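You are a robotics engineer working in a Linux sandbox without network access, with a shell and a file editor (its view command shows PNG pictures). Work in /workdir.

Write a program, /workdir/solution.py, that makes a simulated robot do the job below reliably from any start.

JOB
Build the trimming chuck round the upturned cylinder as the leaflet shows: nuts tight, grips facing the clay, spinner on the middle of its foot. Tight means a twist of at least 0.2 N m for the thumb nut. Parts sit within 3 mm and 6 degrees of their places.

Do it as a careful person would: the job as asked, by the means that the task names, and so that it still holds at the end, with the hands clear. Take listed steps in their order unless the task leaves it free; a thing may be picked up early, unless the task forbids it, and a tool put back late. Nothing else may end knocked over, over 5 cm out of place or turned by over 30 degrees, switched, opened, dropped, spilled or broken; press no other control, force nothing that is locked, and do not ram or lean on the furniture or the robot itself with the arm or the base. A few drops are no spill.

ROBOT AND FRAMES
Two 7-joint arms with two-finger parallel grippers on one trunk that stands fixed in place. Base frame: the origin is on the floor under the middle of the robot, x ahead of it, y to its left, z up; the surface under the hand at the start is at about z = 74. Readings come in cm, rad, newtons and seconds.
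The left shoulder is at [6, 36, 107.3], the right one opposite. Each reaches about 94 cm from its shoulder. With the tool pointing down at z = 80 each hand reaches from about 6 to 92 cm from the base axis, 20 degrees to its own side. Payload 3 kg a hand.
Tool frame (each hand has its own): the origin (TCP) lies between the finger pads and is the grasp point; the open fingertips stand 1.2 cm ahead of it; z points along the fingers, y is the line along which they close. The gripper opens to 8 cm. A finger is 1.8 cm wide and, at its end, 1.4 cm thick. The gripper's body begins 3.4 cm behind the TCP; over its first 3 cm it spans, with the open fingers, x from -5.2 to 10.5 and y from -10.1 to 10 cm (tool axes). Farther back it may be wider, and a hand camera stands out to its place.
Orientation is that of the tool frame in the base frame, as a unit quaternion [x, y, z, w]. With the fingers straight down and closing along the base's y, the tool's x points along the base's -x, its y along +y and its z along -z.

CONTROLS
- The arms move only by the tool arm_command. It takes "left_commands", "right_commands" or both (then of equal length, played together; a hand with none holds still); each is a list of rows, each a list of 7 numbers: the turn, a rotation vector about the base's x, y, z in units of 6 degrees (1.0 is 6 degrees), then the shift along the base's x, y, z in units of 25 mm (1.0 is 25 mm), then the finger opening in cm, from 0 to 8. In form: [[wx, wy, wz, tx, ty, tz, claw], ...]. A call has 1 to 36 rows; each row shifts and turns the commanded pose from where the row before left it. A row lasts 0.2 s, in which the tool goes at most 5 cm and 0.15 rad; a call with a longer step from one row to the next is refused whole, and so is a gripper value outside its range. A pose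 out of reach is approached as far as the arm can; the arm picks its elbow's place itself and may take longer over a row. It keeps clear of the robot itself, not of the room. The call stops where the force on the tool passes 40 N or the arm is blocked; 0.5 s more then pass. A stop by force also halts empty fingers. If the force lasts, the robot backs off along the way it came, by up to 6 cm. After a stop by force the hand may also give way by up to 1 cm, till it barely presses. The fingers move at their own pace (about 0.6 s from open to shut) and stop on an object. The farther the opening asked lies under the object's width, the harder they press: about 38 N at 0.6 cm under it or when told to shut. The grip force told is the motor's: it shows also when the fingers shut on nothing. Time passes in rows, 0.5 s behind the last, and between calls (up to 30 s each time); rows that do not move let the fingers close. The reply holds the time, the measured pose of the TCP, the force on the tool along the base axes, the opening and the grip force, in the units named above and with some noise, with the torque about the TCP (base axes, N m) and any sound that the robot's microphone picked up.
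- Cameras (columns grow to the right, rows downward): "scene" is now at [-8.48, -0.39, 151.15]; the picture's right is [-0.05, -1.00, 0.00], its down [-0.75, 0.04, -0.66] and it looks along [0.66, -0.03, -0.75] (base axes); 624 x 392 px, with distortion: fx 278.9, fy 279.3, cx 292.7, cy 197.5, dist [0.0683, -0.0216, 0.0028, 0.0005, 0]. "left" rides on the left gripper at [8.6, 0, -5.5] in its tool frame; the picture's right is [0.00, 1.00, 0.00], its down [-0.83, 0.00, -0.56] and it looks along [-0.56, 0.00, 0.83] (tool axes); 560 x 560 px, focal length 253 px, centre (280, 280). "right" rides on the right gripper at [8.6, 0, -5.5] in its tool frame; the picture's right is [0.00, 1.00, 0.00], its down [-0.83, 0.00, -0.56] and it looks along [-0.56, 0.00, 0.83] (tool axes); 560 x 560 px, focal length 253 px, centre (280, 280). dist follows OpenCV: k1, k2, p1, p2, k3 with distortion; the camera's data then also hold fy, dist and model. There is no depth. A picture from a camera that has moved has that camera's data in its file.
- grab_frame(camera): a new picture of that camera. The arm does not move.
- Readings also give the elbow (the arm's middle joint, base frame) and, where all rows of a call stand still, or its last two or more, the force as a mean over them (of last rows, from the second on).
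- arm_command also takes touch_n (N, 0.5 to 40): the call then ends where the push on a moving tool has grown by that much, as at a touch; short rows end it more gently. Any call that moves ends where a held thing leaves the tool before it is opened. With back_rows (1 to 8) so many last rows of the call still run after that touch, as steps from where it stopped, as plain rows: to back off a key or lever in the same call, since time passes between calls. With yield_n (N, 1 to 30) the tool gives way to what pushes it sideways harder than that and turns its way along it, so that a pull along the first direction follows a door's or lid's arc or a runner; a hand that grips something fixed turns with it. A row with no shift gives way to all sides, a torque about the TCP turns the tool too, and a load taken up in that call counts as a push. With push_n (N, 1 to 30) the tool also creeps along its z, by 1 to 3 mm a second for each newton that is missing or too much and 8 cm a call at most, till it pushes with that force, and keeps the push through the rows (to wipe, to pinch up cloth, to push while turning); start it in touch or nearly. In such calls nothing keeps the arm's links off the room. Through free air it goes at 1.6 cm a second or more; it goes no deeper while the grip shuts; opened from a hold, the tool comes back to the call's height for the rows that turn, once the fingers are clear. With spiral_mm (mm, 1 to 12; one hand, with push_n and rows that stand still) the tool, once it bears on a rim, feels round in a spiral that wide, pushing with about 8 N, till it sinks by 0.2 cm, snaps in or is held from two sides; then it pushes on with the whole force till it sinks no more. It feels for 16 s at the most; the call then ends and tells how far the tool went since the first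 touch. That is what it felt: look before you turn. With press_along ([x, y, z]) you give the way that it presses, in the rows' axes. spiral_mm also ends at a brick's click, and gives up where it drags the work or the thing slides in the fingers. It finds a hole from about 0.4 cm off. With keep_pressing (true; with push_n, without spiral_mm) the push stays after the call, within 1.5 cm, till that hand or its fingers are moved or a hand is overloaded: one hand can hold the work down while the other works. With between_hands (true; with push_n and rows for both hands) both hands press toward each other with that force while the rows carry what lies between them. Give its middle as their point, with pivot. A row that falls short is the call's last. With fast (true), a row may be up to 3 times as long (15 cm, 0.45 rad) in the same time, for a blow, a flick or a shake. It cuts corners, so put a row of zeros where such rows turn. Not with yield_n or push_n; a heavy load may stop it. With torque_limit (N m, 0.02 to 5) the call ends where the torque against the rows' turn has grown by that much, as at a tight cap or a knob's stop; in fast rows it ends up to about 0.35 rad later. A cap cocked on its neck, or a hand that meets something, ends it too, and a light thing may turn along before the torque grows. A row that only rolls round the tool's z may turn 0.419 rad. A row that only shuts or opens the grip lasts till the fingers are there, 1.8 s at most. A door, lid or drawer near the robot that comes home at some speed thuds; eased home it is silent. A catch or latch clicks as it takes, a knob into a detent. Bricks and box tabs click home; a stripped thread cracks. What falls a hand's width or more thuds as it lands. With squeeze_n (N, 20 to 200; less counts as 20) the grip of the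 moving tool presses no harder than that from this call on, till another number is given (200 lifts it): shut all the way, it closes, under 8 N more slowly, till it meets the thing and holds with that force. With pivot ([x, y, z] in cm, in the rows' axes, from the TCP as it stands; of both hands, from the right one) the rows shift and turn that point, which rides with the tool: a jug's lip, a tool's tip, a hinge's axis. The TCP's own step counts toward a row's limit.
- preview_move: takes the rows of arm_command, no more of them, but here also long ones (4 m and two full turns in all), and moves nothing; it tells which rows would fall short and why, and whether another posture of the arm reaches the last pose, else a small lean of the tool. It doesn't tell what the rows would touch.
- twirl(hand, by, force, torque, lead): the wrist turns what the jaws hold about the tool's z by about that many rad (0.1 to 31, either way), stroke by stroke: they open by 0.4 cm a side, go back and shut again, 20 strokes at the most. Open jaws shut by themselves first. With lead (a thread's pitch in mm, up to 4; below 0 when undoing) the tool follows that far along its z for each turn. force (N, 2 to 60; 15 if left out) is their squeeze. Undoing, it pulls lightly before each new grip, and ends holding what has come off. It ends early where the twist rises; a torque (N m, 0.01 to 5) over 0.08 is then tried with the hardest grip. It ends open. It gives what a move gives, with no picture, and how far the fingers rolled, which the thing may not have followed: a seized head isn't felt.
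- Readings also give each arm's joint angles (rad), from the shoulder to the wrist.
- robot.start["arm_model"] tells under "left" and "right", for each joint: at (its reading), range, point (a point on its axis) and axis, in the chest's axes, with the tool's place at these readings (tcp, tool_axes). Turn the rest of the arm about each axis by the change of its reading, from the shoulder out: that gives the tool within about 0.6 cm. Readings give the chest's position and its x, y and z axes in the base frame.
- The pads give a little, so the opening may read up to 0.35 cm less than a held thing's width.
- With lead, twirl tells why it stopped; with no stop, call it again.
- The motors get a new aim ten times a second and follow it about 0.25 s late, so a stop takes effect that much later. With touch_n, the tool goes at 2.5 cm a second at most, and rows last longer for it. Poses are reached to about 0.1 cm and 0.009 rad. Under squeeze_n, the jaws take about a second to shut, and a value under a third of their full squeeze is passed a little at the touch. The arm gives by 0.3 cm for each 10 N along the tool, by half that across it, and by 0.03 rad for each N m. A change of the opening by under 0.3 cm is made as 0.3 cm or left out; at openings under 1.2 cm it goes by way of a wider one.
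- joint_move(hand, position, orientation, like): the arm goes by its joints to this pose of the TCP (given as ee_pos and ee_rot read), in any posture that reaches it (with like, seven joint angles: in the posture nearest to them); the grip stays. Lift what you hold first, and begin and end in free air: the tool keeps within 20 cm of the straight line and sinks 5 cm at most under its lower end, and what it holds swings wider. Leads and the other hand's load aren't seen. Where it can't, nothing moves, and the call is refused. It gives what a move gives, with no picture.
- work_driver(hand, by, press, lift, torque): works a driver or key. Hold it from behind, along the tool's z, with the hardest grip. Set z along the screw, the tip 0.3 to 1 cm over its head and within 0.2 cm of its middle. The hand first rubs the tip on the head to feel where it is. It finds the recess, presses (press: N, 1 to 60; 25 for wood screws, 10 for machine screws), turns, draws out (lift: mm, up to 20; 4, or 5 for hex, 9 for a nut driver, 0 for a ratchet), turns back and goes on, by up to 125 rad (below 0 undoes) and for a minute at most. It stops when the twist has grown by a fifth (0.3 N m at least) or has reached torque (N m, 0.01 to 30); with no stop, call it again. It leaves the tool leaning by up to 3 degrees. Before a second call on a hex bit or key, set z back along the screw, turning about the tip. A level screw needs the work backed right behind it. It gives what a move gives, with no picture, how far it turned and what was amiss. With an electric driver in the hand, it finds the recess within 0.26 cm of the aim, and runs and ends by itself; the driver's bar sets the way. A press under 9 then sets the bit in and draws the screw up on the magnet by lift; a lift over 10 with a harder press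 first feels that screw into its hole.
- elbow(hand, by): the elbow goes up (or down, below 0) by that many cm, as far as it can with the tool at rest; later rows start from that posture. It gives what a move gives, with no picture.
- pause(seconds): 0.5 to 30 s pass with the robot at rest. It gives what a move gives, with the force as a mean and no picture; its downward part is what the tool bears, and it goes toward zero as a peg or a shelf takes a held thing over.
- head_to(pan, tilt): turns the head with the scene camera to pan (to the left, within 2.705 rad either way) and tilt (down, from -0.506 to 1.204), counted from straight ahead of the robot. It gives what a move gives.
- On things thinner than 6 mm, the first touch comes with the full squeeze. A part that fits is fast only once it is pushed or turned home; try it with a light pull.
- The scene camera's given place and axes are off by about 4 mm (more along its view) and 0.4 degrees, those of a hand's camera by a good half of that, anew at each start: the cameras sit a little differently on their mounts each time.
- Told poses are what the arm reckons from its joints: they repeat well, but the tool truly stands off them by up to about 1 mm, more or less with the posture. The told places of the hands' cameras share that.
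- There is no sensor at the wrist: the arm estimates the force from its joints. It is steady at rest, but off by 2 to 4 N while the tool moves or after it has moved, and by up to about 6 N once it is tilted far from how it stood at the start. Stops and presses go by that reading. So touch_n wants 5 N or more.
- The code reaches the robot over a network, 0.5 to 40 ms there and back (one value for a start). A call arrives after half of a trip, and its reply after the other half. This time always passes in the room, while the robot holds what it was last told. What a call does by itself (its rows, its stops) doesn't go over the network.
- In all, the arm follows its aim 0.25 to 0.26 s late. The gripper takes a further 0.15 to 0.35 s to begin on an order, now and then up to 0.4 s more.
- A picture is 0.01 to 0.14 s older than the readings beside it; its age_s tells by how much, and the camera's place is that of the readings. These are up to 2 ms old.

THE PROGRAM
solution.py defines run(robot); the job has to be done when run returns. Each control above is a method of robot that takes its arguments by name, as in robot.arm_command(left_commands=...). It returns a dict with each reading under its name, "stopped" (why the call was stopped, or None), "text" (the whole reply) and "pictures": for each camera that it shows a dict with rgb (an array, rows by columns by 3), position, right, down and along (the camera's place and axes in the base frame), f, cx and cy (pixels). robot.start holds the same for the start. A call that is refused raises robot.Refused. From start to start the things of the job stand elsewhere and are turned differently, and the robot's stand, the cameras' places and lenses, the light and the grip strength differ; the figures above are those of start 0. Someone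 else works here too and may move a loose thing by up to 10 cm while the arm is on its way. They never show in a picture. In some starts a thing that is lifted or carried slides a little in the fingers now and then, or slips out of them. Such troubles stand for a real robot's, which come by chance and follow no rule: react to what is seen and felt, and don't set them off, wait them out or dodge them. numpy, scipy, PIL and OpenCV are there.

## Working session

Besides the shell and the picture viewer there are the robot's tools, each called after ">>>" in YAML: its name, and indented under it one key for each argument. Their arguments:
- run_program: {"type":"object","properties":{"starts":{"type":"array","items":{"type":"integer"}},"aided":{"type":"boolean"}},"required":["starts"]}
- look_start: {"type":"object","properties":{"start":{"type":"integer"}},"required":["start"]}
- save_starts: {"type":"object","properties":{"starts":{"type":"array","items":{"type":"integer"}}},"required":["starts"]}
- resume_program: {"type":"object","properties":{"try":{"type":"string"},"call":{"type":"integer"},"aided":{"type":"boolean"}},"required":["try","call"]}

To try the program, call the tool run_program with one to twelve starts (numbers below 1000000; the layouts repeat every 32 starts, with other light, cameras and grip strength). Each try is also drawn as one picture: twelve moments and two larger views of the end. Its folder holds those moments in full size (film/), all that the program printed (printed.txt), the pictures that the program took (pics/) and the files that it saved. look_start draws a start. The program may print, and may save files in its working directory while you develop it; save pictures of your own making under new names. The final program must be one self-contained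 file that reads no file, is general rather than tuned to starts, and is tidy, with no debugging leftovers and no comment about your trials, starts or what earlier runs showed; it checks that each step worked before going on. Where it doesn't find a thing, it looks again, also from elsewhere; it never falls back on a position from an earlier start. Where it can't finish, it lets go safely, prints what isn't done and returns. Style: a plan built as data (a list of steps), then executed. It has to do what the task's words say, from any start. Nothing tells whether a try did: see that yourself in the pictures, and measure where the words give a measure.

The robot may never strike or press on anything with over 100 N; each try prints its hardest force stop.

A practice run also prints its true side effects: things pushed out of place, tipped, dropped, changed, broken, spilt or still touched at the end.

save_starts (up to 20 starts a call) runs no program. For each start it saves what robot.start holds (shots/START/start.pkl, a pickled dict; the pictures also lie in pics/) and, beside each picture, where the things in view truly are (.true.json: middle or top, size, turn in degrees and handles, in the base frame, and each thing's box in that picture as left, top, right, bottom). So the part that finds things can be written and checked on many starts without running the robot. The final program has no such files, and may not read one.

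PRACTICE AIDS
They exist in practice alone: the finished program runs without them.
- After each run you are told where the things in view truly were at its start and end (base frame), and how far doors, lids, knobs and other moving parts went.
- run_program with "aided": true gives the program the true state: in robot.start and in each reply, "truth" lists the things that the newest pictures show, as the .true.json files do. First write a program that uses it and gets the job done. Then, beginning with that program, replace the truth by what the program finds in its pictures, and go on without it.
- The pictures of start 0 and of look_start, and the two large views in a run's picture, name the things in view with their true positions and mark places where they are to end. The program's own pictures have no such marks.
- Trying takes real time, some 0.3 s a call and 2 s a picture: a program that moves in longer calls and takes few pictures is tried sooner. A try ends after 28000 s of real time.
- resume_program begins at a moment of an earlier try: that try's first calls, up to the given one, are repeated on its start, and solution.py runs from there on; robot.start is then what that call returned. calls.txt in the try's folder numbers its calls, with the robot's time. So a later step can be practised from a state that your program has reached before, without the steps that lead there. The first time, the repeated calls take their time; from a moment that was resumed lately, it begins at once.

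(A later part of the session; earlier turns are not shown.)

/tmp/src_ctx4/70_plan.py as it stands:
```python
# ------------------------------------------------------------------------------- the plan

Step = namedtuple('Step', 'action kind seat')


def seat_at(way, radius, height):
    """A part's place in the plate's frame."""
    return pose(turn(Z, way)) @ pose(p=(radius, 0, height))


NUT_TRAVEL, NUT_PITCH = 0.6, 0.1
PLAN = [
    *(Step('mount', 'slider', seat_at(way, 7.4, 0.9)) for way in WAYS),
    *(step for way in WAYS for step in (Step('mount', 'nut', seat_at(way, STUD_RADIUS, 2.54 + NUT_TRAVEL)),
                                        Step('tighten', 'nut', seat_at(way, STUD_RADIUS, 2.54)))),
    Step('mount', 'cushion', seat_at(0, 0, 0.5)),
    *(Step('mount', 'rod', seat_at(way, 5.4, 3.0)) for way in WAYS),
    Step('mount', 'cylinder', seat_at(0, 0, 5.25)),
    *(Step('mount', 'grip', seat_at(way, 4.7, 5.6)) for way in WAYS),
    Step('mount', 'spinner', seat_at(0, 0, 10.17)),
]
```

```bash
cd /workdir && cat src/60_planner.py src/70_plan.py
```

```text
# ------------------------------------------------------------------- choosing grasps and ways

# A Move takes a part with the tool at pick and lets it go with the tool at place: on its seat
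# if it is final, else on a free spot of the table.  held is the part's pose in the tool frame.
Move = namedtuple('Move', 'cost part arm pick opening width held place final')
Holds = namedtuple('Holds', 'tool held width opening exact cost')
PITCHES = span(56, 8)
NUT_OPENING = 3.5


def holds_on(part):
    """All the ways to close the fingers on a part.  A part that is taken askew turns into line with them."""
    kind, rows = part.kind, []
    for jaw, T, sign in itertools.product(kind.jaws, part.T @ kind.turns, (1, -1)):
        axis = sign * T[:3, :3] @ jaw.axis
        if abs(axis[2]) > 0.55:
            continue
        lines = [axis] + [unit(axis * [1, 1, 0])] * int(abs(axis[2]) > 0.15)
        if len(kind.turns) < 24:
            lines += [turn(Z, twist) @ lines[-1] for twist in (-30, -20, -10, 10, 20, 30) if abs(twist) * len(kind.turns) < 181]
        pitch, depth, play = lattice(PITCHES, jaw.depths, (0.9, 0.45)).T
        rise = 1.2 * np.cos(np.radians(pitch)) + 0.9 * np.abs(np.sin(np.radians(pitch))) - depth
        for line, (rank, centre) in itertools.product(lines, enumerate(apply(T, jaw.centres))):
            up, askew = unit(Z - line * line[2]), angle(axis, line)
            tool = pose(np.c_[np.cross(up, line), line, -up] @ turn(Y, pitch), centre + np.outer(rise, up))
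            lined_up = pose(align(axis, line), centre) @ shifted(part.T, -centre)
            cost = (lean(tool) / 22) ** 2 + 1.5 * (jaw.depths[0] - depth) + 0.9 - play + 0.2 * rank + askew / 8
            rows.append(np.c_[tool.reshape(-1, 16), (inverse(tool) @ lined_up).reshape(-1, 16), 0 * cost + jaw.width,
                              np.minimum(jaw.width + 2 * play + askew / 15, 8), 0 * cost + (jaw.exact and askew < 1), cost])
    rows = np.vstack(rows)
    rows = rows[np.unique((rows[:, np.r_[:16, 32:34]] * 50).round(), axis=0, return_index=True)[1]]
    return Holds(rows[:, :16].reshape(-1, 4, 4), rows[:, 16:32].reshape(-1, 4, 4), *rows[:, 32:].T)


def approach(tool):
    return np.array([tool, backed(tool, 2), backed(tool, 5), raised(tool, 2)])


def cheapest(costs, surcharge, tries=2500):
    """The index and sum of the least cost plus surcharge, which is dear to compute; (None, inf) if none."""
    best, least = None, np.inf
    for flat in np.argsort(costs, axis=None)[:tries]:
        index = np.unravel_index(flat, costs.shape)
        if costs[index] + (0 if best is None else 0.3) >= least:
            break
        total = costs[index] + surcharge(*index)
        if total < least:
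            best, least = index, total
    return best, least


class Planner:
    """Chooses poses and ways that the arms can reach and that keep them clear of everything."""

    def __init__(self, world, arms):
        self.world, self.arms = world, arms
        self.shunned, self.detours = [], 0

    def gaps(self, arm, tools, opening, solids, load=None):
        """The hand's distance from each solid that it comes near in these poses, and that solid's berth."""
        balls = arm.hand(tools, opening, load)
        balls = balls[np.argsort(balls[:, 2] - balls[:, 3])]
        bottoms = balls[:, 2] - balls[:, 3]
        for solid in solids + [PARKED_HAND.at(other.parking) for other in self.arms if other is not arm]:
            low = balls[:np.searchsorted(bottoms, solid.corners[:, 2].max() + solid.berth[1])]
            low = low[norm(low[:, :3] - solid.centre) < solid.radius + solid.berth[1] + low[:, 3]]
            if len(low):
                yield (solid.distance(low[:, :3]) - low[:, 3]).min(), solid.berth

    def crowding(self, arm, tools, opening, solids, load=None):
        """A cost for how near the hand comes to the solids in these poses; infinite if too near."""
        if not np.isfinite(arm.strain(np.array(tools))).all():
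            return np.inf
        cost = 0.0
        for gap, (least, wished) in self.gaps(arm, tools, opening, solids, load):
            if gap < least:
                return np.inf
            cost += 1.5 * ramp(gap, wished, least) ** 2
        return cost

    def effort(self, arm, tools):
        """A cost for taking up tool poses: strain, the way there, and bad luck with them before."""
        distance, degrees = apart(tools, arm.tool)
        return (arm.strain(tools) + 0.4 * ramp(distance, 0, 60) + 0.4 * ramp(degrees, 0, 180)
                + sum(1.5 * close(tools, T, 6.5, 20) for T in self.shunned))

    def pick_checker(self, arm, holds):
        solids = self.world.obstacles()

        @functools.cache
        def check(k):
            return self.crowding(arm, approach(holds.tool[k]), holds.opening[k], solids)
        return check

    def placing(self, arm, part, held, tool, width):
        """The crowding where a part is set down from above and let go."""
        solids = self.world.obstacles(part) + [
            solid.at(tool @ held) for solid in part.kind.shape.solids]
        return self.crowding(arm, [raised(tool, h) for h in (0, 1.5, 4)], width + 0.8, solids)

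    def mounting(self, part, seat):
        """The best move that takes a part straight to a seat, or None."""
        holds, moves = holds_on(part), []
        goals = raised(self.world.plate @ seat, part.kind.gap) @ part.kind.turns
        places = goals @ inverse(holds.held)[:, None]
        for arm in self.arms:
            picking, known = self.pick_checker(arm, holds), {}

            def surcharge(k, j):
                key = (places[k, j] * 20).round().astype(int).tobytes()
                if key not in known and picking(k) < np.inf:
                    known[key] = self.placing(arm, part, holds.held[k], places[k, j], holds.width[k])
                return picking(k) + known.get(key, np.inf)

            costs = (np.where(holds.exact, holds.cost, np.inf) + self.effort(arm, holds.tool))[:, None] + (
                self.effort(arm, places) + (lean(places) / 12) ** 2)
            index, cost = cheapest(costs, surcharge, 20000)
            if index:
                k = index[0]
                moves.append(Move(cost, part, arm, holds.tool[k], holds.opening[k], holds.width[k], holds.held[k],
                                  places[index], True))
        return min(moves, key=first, default=None)

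    def free_spots(self, part):
        """The clearest spots on the table before the plate, where both arms reach."""
        spots = lattice(np.arange(40, 54, 2), np.arange(-16, 28, 2), [TABLE + 0.5])
        room = np.min([solid.distance(spots) for solid in self.world.obstacles(part) if solid is not TABLE_TOP], 0)
        values = np.minimum(room, 11) - 0.1 * np.abs(spots[:, 1] - 4) + 10
        return [spot - 0.5 * Z for spot in itertools.islice(peaks(np.where(room > 4, values, 0), spots, 8, 0), 3)]

    def release_costs(self, kind, held):
        """For each hold and each pitch of the tool: what it costs to let the part go like that."""
        pitches = span(60, 3)
        ups = (DOWN @ turn(Y, pitches))[:, 2] @ held[..., :3, :3]
        tilts = np.degrees(np.arccos(np.clip([(ups @ twins.T).max(-1) for twins in kind.ups], -1, 1)))
        turns_left = np.array([angle(rest[2], Z) / 90 for rest in kind.rests])[tilts.argmin(0)]
        tilt = tilts.min(0)
        cost = 20 * turns_left + 2 * (tilt / kind.settle) ** 2 + (pitches / 30) ** 2
        return pitches, np.where(tilt < kind.settle, cost, np.inf), turns_left

    def setting_down(self, arm, part, held, width):
        """The best tool pose to set a held part down on the table, as (cost, pose)."""
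        pitches, costs, _ = self.release_costs(part.kind, held)
        spots = self.free_spots(part)
        choices = lattice(range(len(pitches)), range(0, 360, 30), range(len(spots)), (0.05, 0.4, 0.8))
        pitch, spot, drop = choices[:, 0].astype(int), choices[:, 2].astype(int), choices[:, 3]
        if not spots:
            return np.inf, None
        R = turn(Z, choices[:, 1]) @ DOWN @ turn(Y, pitches[pitch]) @ held[:3, :3]
        height = -(R[:, 2] @ part.kind.shape.corners.T).min(1)
        tools = pose(R, np.array(spots)[spot] + np.outer(height + drop, Z)) @ inverse(held)
        costs = np.minimum(costs, 60 + (pitches / 30) ** 2)[pitch] + self.effort(arm, tools) + 0.3 * spot + 3 * drop
        index, cost = cheapest(costs, lambda k: self.placing(arm, part, held, tools[k], width), 400)
        return cost, index and tools[index]

    def staging(self, part):
        """The best move that takes a part to a free spot, as near upright as one move can, or None."""
        holds, moves = holds_on(part), []
        least = self.release_costs(part.kind, holds.held)[1].min(1)
        for arm in self.arms:
            picking, known, places = self.pick_checker(arm, holds), {}, {}

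            def surcharge(k):
                if picking(k) == np.inf:
                    return np.inf
                key = (inverse(holds.held[k])[2] * 20).round().astype(int).tobytes()
                if key not in known:
                    known[key] = self.setting_down(arm, part, holds.held[k], holds.width[k])[0]
                return picking(k) + max(known[key] - least[k] - 1, 0)

            index, cost = cheapest(holds.cost + least + self.effort(arm, holds.tool), surcharge)
            if index:
                k = index[0]
                moves.append(Move(cost + 5 - 0.8 * least[k], part, arm, holds.tool[k], holds.opening[k], holds.width[k], holds.held[k],
                                  None, False))
        return min(moves, key=first, default=None)

    def dragging(self, part):
        """How to press one fingertip on a low part and draw it into the open: (arm, opening, tool, shift), or None."""
        arm, solids = min(self.arms, key=lambda arm: norm(arm.shoulder - part.middle)), self.world.obstacles(part)
        corners = apply(part.T, part.kind.shape.corners)
        top = np.r_[part.middle[:2], corners[:, 2].max()]
        yaw, roll, pitch, side = lattice(range(0, 360, 5), span(14, 7), span(56, 4), (-1, 0, 1)).T
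        R = turn(Z, yaw) @ turn(X, roll) @ DOWN @ turn(Y, pitch)
        tips = np.c_[-0.9 * np.sign(pitch), 4.7 * side, 1.2 + 0 * side]
        tools, openings = pose(R, top - (R @ tips[..., None])[..., 0]), 8 * np.abs(side)
        costs = self.effort(arm, tools) + (roll / 7) ** 2 + (pitch / 40) ** 2
        crowding = functools.cache(lambda k: self.crowding(arm, approach(tools[k]), openings[k], solids))

        def hardship(point):
            return (max(norm(point - arm.shoulder) - 84, 0) - min(self.world.leaflet.distance(point), 14)
                    - min([solid.distance(point) for solid in self.world.screens(part)] + [6]))

        shifts = [length * turn(Z, way)[:, 0] for length in (4.5, 2.5) for way in range(0, 360, 20)]
        for shift in sorted(shifts, key=lambda shift: hardship(top + shift)) if np.ptp(corners[:, 2]) < 3.5 else ():
            steps = np.outer((0.33, 0.67, 1), shift)
            swept = (corners + 0.2 * Z + steps[:, None]).reshape(-1, 3)
            if hardship(top + shift) < hardship(top) - 1 and min(solid.distance(swept).min() for solid in solids) > 0.1:
                index, _ = cheapest(costs, lambda k: crowding(k) + (
                    crowding(k) < np.inf and self.crowding(arm, shifted(tools[k], steps), openings[k], solids)))
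                if index:
                    return arm, openings[index], tools[index], shift
        return None

    def next_move(self, parts, seat):
        """The best move for one of the parts.  Detours by the table grow dearer as they add up."""
        direct = min(filter(None, (self.mounting(part, seat) for part in parts)), key=first, default=None)
        if direct and direct.cost < 6:
            return direct
        moves = [move._replace(cost=move.cost + 4 * self.detours * move.part.upright)
                 for move in map(self.staging, parts) if move]
        return min(moves + [direct] * bool(direct), key=first, default=None)

    def lookout(self, arm, point, distance, without=(), avoid=()):
        """A tool pose, unlike those to avoid, from which the camera sees a point, as (cost, pose)."""
        axis = np.cross(unit((point - arm.shoulder) * [1, 1, 0]), Z)
        yaw, tip, back = lattice(range(0, 360, 20), (0, 15, 30, 45), (0, 4, 9)).T
        tools = backed(pose(turn(axis, tip) @ turn(Z, yaw) @ DOWN, point), distance + back[:, None])
        costs = (self.effort(arm, tools) + (tip / 22) ** 2 + 0.15 * back
                 + sum(4 * ramp(apart(tools, T)[1], 75, 20) for T in avoid))
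        screens, solids, around = self.world.screens(*without), self.world.obstacles(), point + circle(1.2, 0.3, 8)

        def surcharge(k):
            eye = (tools[k] @ CAMERA_MOUNT)[:3, 3]
            hidden = np.any([solid.hides(eye, around) for solid in screens], 0).mean()
            return 5 * hidden + 2 * self.crowding(arm, [tools[k], raised(tools[k], 2)], 8, solids)

        index, cost = cheapest(costs, surcharge)
        return cost, index and tools[index]

    def route(self, arm, goal):
        """Poses, one for each row, that take the tool to a goal clear of everything."""
        start, solids = arm.tool, self.world.obstacles()
        opening = arm.width if arm.load else max(arm.width, arm.opening)
        hang = 1.2 if arm.load is None else arm.load.kind.shape.radius + norm(arm.load.T[:3, 3])

        def over(T, height, farthest=200):
            return pose(T[:3, :3], [min(T[0, 3], farthest), T[1, 3], max(T[2, 3], height)])

        ways = [[]] * int(close(start, goal, 7, 45))
        for height, farthest in itertools.product(np.array([0, 4, 9]) + 86 + hang, (200, 70, 55)):
            ways.append([over(start, height), over(start, height, farthest), over(goal, height, farthest), over(goal, height)])
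        ways += [[over(backed(start, 8), 90 + hang, farthest), over(backed(goal, 8), 90 + hang, farthest)] for farthest in (200, 55)]
        best, least = None, np.inf
        for rank, via in enumerate(ways):
            if 0.3 * rank >= least:
                break
            poses = [start]
            for T in via + [goal]:
                if not close(poses[-1], T, 0.01, 0.1):
                    poses += arm.glide(poses[-1], T)
            inner = [T for T in poses[1:-1] if not close(T, start, 1, 3)]
            cost = 0.3 * rank + (self.crowding(arm, inner, opening, solids, arm.load) if inner else 0)
            if cost < least:
                best, least = poses[1:] or [goal], cost
        if best is None:
            raise Trouble(f'no clear way for the {arm.name} arm')
        return best

    def strokes(self, nut, degrees):
        """The best way to turn a nut, as (cost, arm, first tool pose in the nut's frame, stroke), or None."""
        solids, options = self.world.obstacles(), [(np.inf, None)]
        for pitch, arm in itertools.product(sorted(span(32, 4), key=abs), self.arms):
            if (pitch / 12) ** 2 > min(options, key=first)[0]:
                break
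            holds = pose(turn(Z, -12.0 * np.arange(30)) @ DOWN @ turn(Y, pitch), 0.95 * Z)
            tools = nut @ holds
            costs = arm.strain(tools) + [self.crowding(arm, [T, raised(T, 3)], NUT_OPENING, solids) for T in tools]
            for start, steps in itertools.product(range(0, 30, 3), range(2, 16)):
                worst = costs[np.arange(start, start + steps + 1) % 30].max()
                options.append((worst + (pitch / 12) ** 2 + degrees / steps / 120 + self.effort(arm, tools[start]),
                                arm, holds[start], 12 * steps))
        best = min(options, key=first)
        return best if best[1] else None
# ------------------------------------------------------------------------------- the plan

# A step is the method of Job with that name, and its arguments.
Step = namedtuple('Step', 'name action arguments')
NUT_TRAVEL, NUT_PITCH = 0.6, 0.1


def seat_at(way, radius, height):
    """A part's place in the plate's frame."""
    return pose(turn(Z, way)) @ pose(p=(radius, 0, height))


def mount_step(name, way, radius, height):
    return Step(f'mount a {name}', 'mount', (KINDS[name], seat_at(way, radius, height)))


PLAN = [
    Step('find the parts', 'survey', ()),
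    *(mount_step('slider', way, 7.4, 0.9) for way in WAYS),
    *(step for way in WAYS for step in (mount_step('nut', way, STUD_RADIUS, 2.54 + NUT_TRAVEL),
                                        Step('tighten a nut', 'tighten', (seat_at(way, STUD_RADIUS, 2.54),)))),
    mount_step('cushion', 0, 0, 0.5),
    *(mount_step('rod', way, 5.4, 3.0) for way in WAYS),
    mount_step('cylinder', 0, 0, 5.25),
    *(mount_step('grip', way, 4.7, 5.6) for way in WAYS),
    mount_step('spinner', 0, 0, 10.17),
]
```

```bash
cd /workdir && cat src/80_job.py src/90_dev.py
```

```text
# ------------------------------------------------------------------------------- the work

SURVEY = {'left': [(46, 22, 102), (72, 22, 100), (72, 45, 100), (48, 48, 102)],
          'right': [(46, -5, 102), (70, -8, 100), (72, -35, 100), (46, -35, 102)]}
HELD = (0.5, 0.05, 0.5, 1, 10, 1)
SEATED = (0.3, 0.3, 0.05, 1, 1, 10)
SLID = (0.002, 0.002, 0.5, 0.01, 0.01, 0.01)


class Job:
    """Carries out the steps of the plan, checking each and recovering from mishaps."""

    def __init__(self, robot):
        self.robot, self.world = robot, World()
        self.arms = [Arm(robot, 'right'), Arm(robot, 'left')]
        self.planner = Planner(self.world, self.arms)
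        self.lost, self.blocked = None, 0
        self.survey_shifts = itertools.cycle([(0, 0, 0), (-4, 4, 3), (-2, -4, -3)])
        self.rest()

    def rest(self):
        reply = self.robot.pause(seconds=0.5)
        for arm in self.arms:
            arm.read(reply)

    def travel(self, arm, goal):
        """Take an arm to a pose, with the other arm out of its way."""
        for other in self.arms:
            if other is not arm:
                self.park(other)
        self.planner.shunned.append(goal)
        arm.follow(self.planner.route(arm, goal))
        self.planner.shunned.pop()

    def park(self, arm):
        if not close(arm.tool, arm.parking, 2, 10):
            arm.follow(self.planner.route(arm, arm.parking))

    def look_at(self, point, distance, without=(), avoid=(), arms=None):
        """Take a picture of a point from a free place.  Returns the arm and its view."""
        cost, tool, arm = min(((*self.planner.lookout(arm, point, distance, without, avoid), arm)
                               for arm in arms or self.arms), key=first)
        if tool is None:
            raise Trouble('there is no place to look from')
        arm.opening = 8
        self.travel(arm, tool)
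        return arm, arm.look()

    # ---- finding things

    def survey(self):
        """Look over the table, calibrate both cameras on the plate, and find all parts."""
        world, views = self.world, []
        elsewhere = next(self.survey_shifts)
        for arm in self.arms:
            arm.go(arm.parking, 4)
        for arm in self.arms:
            for point in SURVEY[arm.name]:
                arm.go(pose(DOWN, np.add(point, elsewhere)), 4)
                views.append(arm.look())
            arm.go(arm.parking, 4)
        world.find_fixtures(views)
        room = min(wall.distance(self.arms[0].parking[:3, 3]) for wall in world.walls)
        self.arms[0].parking = shifted(self.arms[0].parking, -np.clip(room - 20, 0, 13) * Y)
        for arm in self.arms:
            near = []
            for _ in range(4):
                near.append(self.look_at(world.plate[:3, 3], 14, avoid=[view.tool for view in near], arms=[arm])[1])
            world.set_plate(calibrate(arm.camera, fit(PLATE, world.plate, near, world.clutter(), LEVEL), near))
            views += near
            note('mount', arm.name, arm.camera.mount[:3, 3], rotvec(arm.camera.mount[:3, :3]), T=world.plate)
        world.parts = [Part(KINDS['rod'], slot) for slot in world.slots]
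        for name in ('cylinder', 'slider', 'grip', 'cushion', 'nut', 'spinner'):
            world.search(KINDS[name], views)
        note('survey', len(world.parts))
        return True

    def seek(self, kind, near):
        """Look for the missing parts of a kind: around a point first, then all over the table."""
        middle, views = self.world.plate[:3, 3], []
        everywhere = lattice((44, 66, 88), middle[1] + span(48, 16), [TABLE])
        around = near * [1, 1, 0] + circle(10, TABLE, 4, phase=45)
        for points in ([near], around, *np.array_split(everywhere[np.argsort(norm(everywhere - near))], 3)):
            for point in points:
                point = point * [1, 1, 0] + (self.world.ground(point[None])[0] + 1) * Z
                if min(solid.distance(point) for solid in self.world.walls + [self.world.leaflet]) > 1:
                    with contextlib.suppress(Trouble):
                        views.append(self.look_at(point, 20, avoid=[view.tool for view in views[-1:]])[1])
            if views and not self.world.search(kind, views):
                return
        if not self.world.loose(kind):
            raise Hopeless(f'no {kind.name} can be found')

    def find_plate_again(self):
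        views, middle = [], self.world.plate[:3, 3]
        for _ in range(2):
            views.append(self.look_at(middle, 22, avoid=[view.tool for view in views])[1])
        self.world.find_plate(middle, views)

    def check_on(self, part, views):
        """Measure a loose part anew; if it is gone, look for it and start the step afresh."""
        if not self.world.follow(part, views):
            self.lose(part)

    def lose(self, part):
        self.world.parts.remove(part)
        self.lost = part
        raise Trouble(f'the {part.kind.name} is not where it was')

    # ---- handling parts

    def take(self, part, choose):
        """Look at a part, grasp it as choose() says, and lift it.  Returns the move."""
        arm, view = self.look_at(part.middle, 9, [part])
        views = {arm: [view]}
        self.check_on(part, [view])
        for _ in range(4):
            move = choose()
            if move is None:
                raise Trouble(f'the {part.kind.name} cannot be taken')
            arm, before = move.arm, part.T
            note('move', part.kind.name, arm.name, move.final, round(move.cost, 1), 'lean', round(lean(move.pick)),
                 move.final and round(lean(move.place)), 'open', move.opening)
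            arm.opening = max(move.opening, 6)
            self.travel(arm, backed(move.pick, 5))
            views.setdefault(arm, []).append(arm.look())
            self.check_on(part, views[arm][-2:])
            if close(before, part.T, 0.25, 4):
                break
        pick = part.T @ inverse(before) @ move.pick
        self.planner.shunned.append(pick)
        arm.opening = move.opening
        arm.go(backed(pick, 4))
        arm.settle(backed(pick, 4))
        if arm.feel(pick, 8, 0.5):
            raise Trouble(f'the fingers met something by the {part.kind.name}')
        arm.settle(pick)
        arm.set_fingers(0, squeeze_n=part.kind.squeeze)
        note('gripped', round(arm.width, 2), arm.force)
        if arm.width < 0.3:
            self.lose(part)
        if not -0.6 < arm.width - move.width < 0.35:
            raise Trouble(f'the fingers did not close on the {part.kind.name} as they should')
        self.planner.shunned.pop()
        self.world.parts.remove(part)
        view = arm.look()
        drift = (inverse(view.tool) @ pick @ move.held - move.held)[:3, 3] * [1, 0, 1]
        self.lost, arm.load, arm.load_width = part, Part(part.kind, shifted(move.held, drift)), arm.width
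        self.record_load(arm, view)
        arm.go(raised(arm.tool, 4.5), 1)
        return move

    def record_load(self, arm, view):
        """Note how a part looks that has just been grasped and is known to lie as planned, or nearly."""
        load, screens = arm.load, self.world.screens()
        planned = view.tool @ load.T
        seen = fit(load.kind.shape, planned, [view], screens, HELD, view.tool[:3, :3])
        good, fair = (match(load.kind.shape, T, [view], screens) or -1 for T in (seen, planned))
        note('record', round(good, 2), round(fair, 2), (seen - planned)[:3, 3] @ view.tool[:3, :3], rotvec(seen[:3, :3] @ planned[:3, :3].T) @ view.tool[:3, :3], T=planned)
        if good > load.kind.clear:
            load.seen = inverse(view.tool) @ seen
            load.T = shifted(load.T, (load.seen - load.T)[1, 3] * Y)
            if good > max(fair + 0.2, 0.6) and not close(seen, planned, 0.7, 4):
                load.T = load.seen

    def measure_load(self, arm, view):
        """Follow the load if it has slid or turned in the fingers since it was last seen."""
        load, axes = arm.load, view.tool[:3, :3]
        shape, before = load.kind.shape, view.tool @ load.seen
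        guesses = [before] + [fit(shape, before, [view], (), sigma, axes) for sigma in (SLID, HELD)]
        goods = np.array([match(shape, T, [view]) or -1 for T in guesses])
        seen = inverse(view.tool) @ guesses[(goods - [0, 0.08, 0.25]).argmax()]
        note('load', goods, (seen - load.seen)[:3, 3], rotvec(seen[:3, :3] @ load.seen[:3, :3].T), T=view.tool @ seen @ inverse(load.seen) @ load.T)
        if goods.max() < 0.15 and shape.colour in ('blue', 'red', 'yellow'):
            raise Trouble(f'the {load.kind.name} sits badly in the fingers')
        load.T, load.seen = seen @ inverse(load.seen) @ load.T, seen

    def let_go(self, arm, rise):
        """Open the fingers a little and leave upward.  Returns the part, loose where it was let go."""
        part = Part(arm.load.kind, arm.tool @ arm.load.T)
        self.world.parts.append(part)
        arm.load = self.lost = None
        arm.set_fingers(arm.width + 0.9)
        arm.go(raised(arm.tool, rise), 1)
        return part

    def set_down(self, arm):
        """Put the load on a free spot of the table."""
        kind = arm.load.kind
        self.planner.detours += 1
        place = self.planner.setting_down(arm, arm.load, arm.load.T, arm.width)[1]
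        if place is None:
            raise Hopeless(f'there is no place to put the {kind.name} down')
        note('set down', round(lean(place)), place[:3, 3])
        self.travel(arm, raised(place, 4))
        arm.settle(raised(place, 4))
        arm.feel(raised(place, -0.1), 6, 0.3)
        part = self.let_go(arm, 5)
        R = align(kind.lying(part.T)[1], Z) @ part.T[:3, :3]
        part.T = pose(R, [*part.T[:2, 3], TABLE + kind.height(R)])

    def insert(self, arm, move, seat):
        """Bring the load over its seat, measure both, and lower it by touch till it is home."""
        kind, world = arm.load.kind, self.world
        seat = seat @ kind.turns[apart(world.plate @ seat @ kind.turns, move.place @ move.held)[1].argmin()]
        aside = 0.4 * (kind.shape is GRIP) * (world.plate @ seat)[:3, 0]
        self.travel(arm, shifted(move.place, (kind.travel + 3) * Z + aside))
        for attempt in range(3):
            view = arm.look()
            self.measure_load(arm, view)
            world.refit_plate([view], world.clutter() + kind.shape.at(view.tool @ arm.load.T))
            place = self.aim(kind, seat, [view], kind.shape.at(view.tool @ arm.load.T)) @ inverse(arm.load.T)
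            if self.planner.placing(arm, arm.load, arm.load.T, raised(place, kind.gap + 0.3), arm.width) == np.inf:
                raise Trouble(f'the {kind.name} has shifted too far in the fingers')
            above = raised(place, kind.travel + 0.4)
            if aside.any():
                arm.go(shifted(above, aside), 0.7)
            arm.go(above, 0.7)
            arm.settle(above)
            end = raised(place, kind.gap or -0.25)
            arm.feel(end, 6)
            note('touch', round(arm.tool[2, 3] - place[2, 3], 2), arm.force, (arm.tool - place)[:2, 3])
            if kind.push > 6:
                arm.feel(raised(place, -1), kind.push, 0.1)
                note('push', round(arm.tool[2, 3] - place[2, 3], 2), arm.force)
            if attempt and arm.tool[2, 3] - place[2, 3] > kind.gap + kind.short < kind.travel:
                arm.play([arm.tool], push_n=max(kind.push, 8), spiral_mm=1 + attempt, press_along=[0, 0, -1])
                arm.feel(shifted(arm.tool, (end - arm.tool)[2, 3] * Z), 6)
                note('spiral', round(arm.tool[2, 3] - place[2, 3], 2), arm.force, (arm.tool - place)[:2, 3])
            if -0.6 < arm.tool[2, 3] - place[2, 3] < kind.gap + kind.short:
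                arm.play([raised(arm.tool, 0.025 * max(abs(arm.force[2]) - 3, 0))])
                return
            arm.go(raised(place, kind.travel + 3), 1)
        raise Trouble(f'the {kind.name} does not go in')

    def aim(self, kind, seat, views, screens):
        """Where a part has to go; the spinner follows the cylinder as the views show it."""
        goal = self.world.plate @ seat
        if kind.shape is SPINNER:
            cylinder = next(part for part in self.world.parts if part.kind.shape is CYLINDER)
            T = fit(CYLINDER, cylinder.T, views, screens + self.world.screens(cylinder), SEATED, slack=0.3)
            note('cylinder', (T - cylinder.T)[:3, 3], T=T)
            goal[:2, 3] = T[:2, 3]
        return goal

    def is_home(self, part, seat, views):
        """Whether the views show a part on its seat.  If so, it counts as mounted."""
        kind, screens = part.kind, self.world.screens(part)
        self.world.refit_plate(views, self.world.clutter())
        goal = kind.twin(self.aim(kind, seat, views, []), part.T)
        T = fit(kind.shape, goal, views, screens, SEATED, slack=0.3)
        good = match(kind.shape, T, views, screens) or -1
        note('home', kind.name, round(good, 2), (T - goal)[:3, 3], rotvec(T[:3, :3] @ goal[:3, :3].T), T=T)
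        home = good > 0.7 * kind.clear and close(T, goal, 0.22, 4 if len(kind.turns) < 10 else 20)
        part.T, part.seat = T, inverse(self.world.plate) @ T if home else None
        return home

    def clear_way(self, works, keep, near):
        """Move aside a loose part that stands in the way of something; failing that, allow brushing the cloth."""
        for part in sorted(self.world.loose(), key=lambda part: min(norm(part.middle - point) for point in near))[:7]:
            if part not in keep:
                self.world.parts.remove(part)
                helps = works()
                self.world.parts.append(part)
                if helps and self.planner.staging(part):
                    return self.put_aside(part)
        self.world.cloth, self.blocked = [], self.blocked + 1
        raise (Trouble if self.blocked < 4 else Hopeless)('the way is blocked')

    def drag(self, part):
        """Draw a part that no grasp reaches into the open with a fingertip.  Returns whether that can be tried."""
        plan = self.planner.dragging(part)
        if plan:
            arm, opening, tool, shift = plan
            note('drag', arm.name, opening, lean(tool), tool[:3, 1], shift)
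            self.planner.shunned.append(tool)
            arm.opening = opening
            self.travel(arm, backed(tool, 5))
            arm.go(raised(tool, 0.8), 1)
            arm.feel(raised(tool, -0.4), 5, 0.1)
            note('pressed', arm.tool[2, 3] - tool[2, 3], arm.force)
            arm.play([arm.tool] * 4 + arm.glide(arm.tool, shifted(arm.tool, shift), 0.3), push_n=7, press_along=[0, 0, -1])
            note('dragged', (arm.tool - tool)[:3, 3], arm.force)
            arm.go(raised(arm.tool, 4), 1)
            part.T = shifted(part.T, (arm.tool - tool)[:3, 3] * [1, 1, 0])
        return bool(plan)

    def put_aside(self, part):
        self.set_down(self.take(part, lambda: self.planner.staging(part)).arm)

    # ---- the steps

    def mount(self, kind, seat):
        """One attempt to put a part of a kind on its seat.  Returns whether it is there."""
        world, planner = self.world, self.planner
        if not world.loose(kind):
            self.seek(kind, world.plate[:3, 3])
        strays = [part for part in world.loose() if norm((part.T - world.plate)[:2, 3]) < PLATE_RADIUS]
        for part in strays:
            if part.kind is not kind:
                return self.put_aside(part)
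        parts = strays or world.loose(kind)
        move = planner.next_move(parts, seat)
        if move is None:
            for part in parts:
                self.check_on(part, [self.look_at(part.middle, 9, [part])[1]])
            move = planner.next_move(parts, seat)
        if move is None and any(map(self.drag, parts)):
            return False
        if move is None:
            return self.clear_way(lambda: planner.next_move(parts, seat), parts, [part.middle for part in parts])
        part = move.part
        if not move.final and planner.detours > 1 and part.upright and part.middle[0] < 55 and not self.blocked:
            return self.clear_way(lambda: planner.mounting(part, seat), [part], [world.plate[:3, 3], part.middle])
        move = self.take(part, lambda: planner.next_move([part], seat))
        if not move.final:
            return self.set_down(move.arm)
        self.insert(move.arm, move, seat)
        part = self.let_go(move.arm, kind.travel + 3 + 2 * (kind.shape is CYLINDER))
        move.arm.set_fingers(6)
        views = [move.arm.look()]
        if not self.is_home(part, seat, views):
            views.append(self.look_at(part.middle, 9, [part], [views[0].tool], [move.arm])[1])
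            if not self.is_home(part, seat, views):
                self.check_on(part, views)
        return part.seat is not None

    def gauge(self, arm, nut, seat):
        """Measure how high a nut stands on its stud and how it is turned."""
        world, view = self.world, arm.look()
        world.refit_plate([view], world.clutter())
        heights = (world.plate @ seat)[:3, 3] + np.outer(np.arange(0, 0.8, 0.1), Z)
        good, T = best_fit(NUT, [(R, heights) for R in nut.kind.orientations[0]], [view], world.screens(nut),
                           (0.02, 0.02, 0.5, 0.5, 0.5, 15), 0.2, 3)
        note('gauge', round(good, 2), (T - world.plate @ seat)[:3, 3], T=T)
        if good < nut.kind.clear:
            raise Trouble('the nut is not seen on its stud')
        nut.T = nut.kind.twin(pose(turn(Z, bearing(T[:, 0])), T[:3, 3]), nut.T)
        nut.seat = inverse(world.plate) @ nut.T

    def turn_nut(self, nut, seat, degrees):
        """Turn a nut with the hardest grip, stroke by stroke.  Returns how far it lagged, up to whole flats."""
        def seated():
            return self.world.plate @ pose(nut.seat[:3, :3], seat[:3, 3])

        def turned(by):
            return seated() @ pose(turn(Z, -by), -NUT_PITCH * by / 360 * Z) @ hold

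        if not self.planner.strokes(seated(), degrees):
            self.clear_way(lambda: self.planner.strokes(seated(), degrees), [], [nut.middle])
            raise Trouble('something stood in the way of the nut')
        _, arm, hold, sweep = self.planner.strokes(seated(), degrees)
        note('strokes', arm.name, round(lean(turned(0))), sweep)
        arm.opening = 6
        self.travel(arm, raised(turned(0), 4))
        self.gauge(arm, nut, seat)
        arm.opening = NUT_OPENING
        arm.go(raised(turned(0), 2))
        arm.settle(raised(turned(0), 2))
        if arm.feel(turned(0), 8, 0.5):
            raise Trouble('the fingers met something by the nut')
        arm.settle(turned(0))
        count = int(np.ceil(degrees / sweep))
        arc = [turned(by) for by in np.linspace(0, degrees / count, int(degrees / count / 8) + 2)]
        for stroke in range(count):
            if stroke:
                arm.follow(arc[-2::-1])
            arm.set_fingers(0, squeeze_n=200)
            if not 2 < arm.width < 2.8:
                raise Trouble('the fingers missed the nut')
            arm.follow(arc[1:])
            note('stroke', stroke, arm.width, arm.torque, arm.force)
            arm.set_fingers(NUT_OPENING)
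        arm.go(raised(arm.tool, 4), 1)
        arm.set_fingers(6)
        before = nut.seat
        self.gauge(arm, nut, seat)
        return (bearing(nut.seat[:, 0]) - bearing(before[:, 0]) + degrees) % 36

    def tighten(self, seat):
        """One attempt to screw a nut down.  Returns whether it is tight.

        The hardest grip slips over the nut's corners at about 0.4 N m, so a nut that is down and
        stays behind in a last short stroke is tight.
        """
        nut = next((part for part in self.world.parts if part.seat is not None and close(part.seat, seat, 1, 181)), None)
        if nut is None:
            self.mount(KINDS['nut'], raised(seat, NUT_TRAVEL))
            return False
        self.turn_nut(nut, seat, 360 * (max((nut.seat - seat)[2, 3], 0) / NUT_PITCH + 0.5))
        slack = (nut.seat - seat)[2, 3]
        if slack > NUT_TRAVEL - 0.1:
            nut.seat = None
            raise Trouble('the nut has not caught the thread')
        if slack > 0.12:
            return False
        lag = self.turn_nut(nut, seat, 24)
        note('lag', round(lag))
        return 12 < lag < 30

    def recover(self, trouble):
        """Get the hands free and the picture of the table right again after a mishap."""
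        self.rest()
        for arm in self.arms:
            if arm.load and arm.width < arm.load_width - 0.5:
                self.lost.T, arm.load = arm.tool @ arm.load.T, None
            if not arm.load and arm.opening == 0:
                arm.set_fingers(arm.width + 1)
            if arm.tool[2, 3] < 90:
                arm.play(arm.glide(arm.tool, raised(backed(arm.tool, 1), 5), 1))
            if arm.load:
                self.set_down(arm)
        if isinstance(trouble, Moved):
            self.find_plate_again()
        if self.lost:
            self.seek(self.lost.kind, self.lost.middle)
            self.lost = None

    def carry_out(self, step):
        """Attempt a step till it is done."""
        action, trouble = getattr(self, step.action), None
        self.planner.shunned, self.planner.detours, self.blocked = [], 0, 0
        for _ in range(14):
            try:
                if trouble:
                    self.recover(trouble)
                trouble = None
                if action(*step.arguments):
                    return
            except (Trouble, self.robot.Refused) as error:
                print(f'{step.name}: {error}')
                trouble = error
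        raise Hopeless('too many attempts')

    def withdraw(self):
        """Let go of anything held and park both hands."""
        for _ in range(3):
            with contextlib.suppress(Trouble, Hopeless, self.robot.Refused):
                self.lost = None
                if any(arm.load or arm.opening == 0 for arm in self.arms):
                    self.recover(None)
                for arm in self.arms:
                    self.park(arm)
                return
        for arm in self.arms:
            with contextlib.suppress(Trouble, self.robot.Refused):
                if arm.load:
                    arm.feel(raised(arm.tool, TABLE - arm.tool[2, 3]), 6, 0.4)
                    self.let_go(arm, 10)


def run(robot):
    job, steps = Job(robot), list(PLAN)
    try:
        while steps:
            job.carry_out(steps[0])
            steps.pop(0)
    except Hopeless as error:
        print(f'Stopped: {error}.  Not done: ' + ', '.join(step.name for step in steps))
    job.withdraw()

# ---- development only
import pickle, time, traceback, sys
np.set_printoptions(precision=2, suppress=True, linewidth=200)
_LOG = open('log.txt', 'w'); _STATE = {'truth': [], 't': 0, 'calls': 0, 'pics': 0, 't0': time.time()}
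def note(*words, T=None):
    extra = ''
    if T is not None and _STATE['truth']:
        t = min(_STATE['truth'], key=lambda t: norm(T[:3, 3] - t['centre']))
        extra = f"| true {t['name'].split()[-1]} err {T[:3, 3] - t['centre']} yaw {bearing(T[:, 0]):.0f}/{t['yaw']} tilt {angle(T[:3, 2], Z):.0f}/{t['tilt']}"
    elif T is not None:
        extra = f"| at {T[:3, 3]} yaw {bearing(T[:, 0]):.0f} tilt {angle(T[:3, 2], Z):.0f}"
    print(f"[{_STATE['t']:.0f}s c{_STATE['calls']} p{_STATE['pics']}]", *[np.round(w, 2) if isinstance(w, float) else w for w in words], extra, file=_LOG, flush=True)
class _Spy:
    def __init__(self, robot): self._r = robot; self.Refused = robot.Refused; self.start = robot.start
    def __getattr__(self, name):
        def call(**kw):
            _STATE['calls'] += 1
            r = getattr(self._r, name)(**kw)
            _STATE['t'] = r.get('t', _STATE['t'])
            if name == 'grab_frame':
                _STATE['pics'] += 1; _STATE['truth'] = r.get('truth') or []
                h = kw['camera']; pickle.dump(dict(n=_STATE['pics'], cam=h, pic=r['pictures'][h], truth=r.get('truth'), width=_STATE.get(h)), _PICS); _PICS.flush()
            for h in ('left', 'right'):
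                if h + '_gripper_width' in r: _STATE[h] = r[h + '_gripper_width']
                if h + '_elbow' in r: _STATE['elbow'] = min(_STATE.get('elbow', 0), r[h + '_elbow'][1])
            for k in r:
                if 'sound' in k or 'heard' in k: note('SOUND', k, r[k])
            if r.get('stopped') and 'as much as was asked' not in r['stopped']: note('STOP', r['stopped'])
            return r
        return call
_PICS = open('pics.pkl', 'wb')
_run, _carry, _print = run, Job.carry_out, print
def _carry_out(self, step):
    note('=====', step.name, step.arguments and round(bearing(step.arguments[-1][:, 0])))
    pickle.dump(dict(world=self.world, mounts=[(a.camera, a.bias) for a in self.arms]), open(f"state{_STATE['calls']}.pkl", 'wb')) if False else None
    _carry(self, step)
Job.carry_out = _carry_out
def print(*a, **k):
    _print(*a, **k)
    if 'file' not in k: note('!!!', *a)
def run(robot):
    try: _run(_Spy(robot))
    except Exception: print(traceback.format_exc()[-1200:])
    print(f"t {_STATE['t']:.0f} calls {_STATE['calls']} pics {_STATE['pics']} real {time.time() - _STATE['t0']:.0f} cpu {time.process_time():.0f} elbow {_STATE['elbow']}")
```

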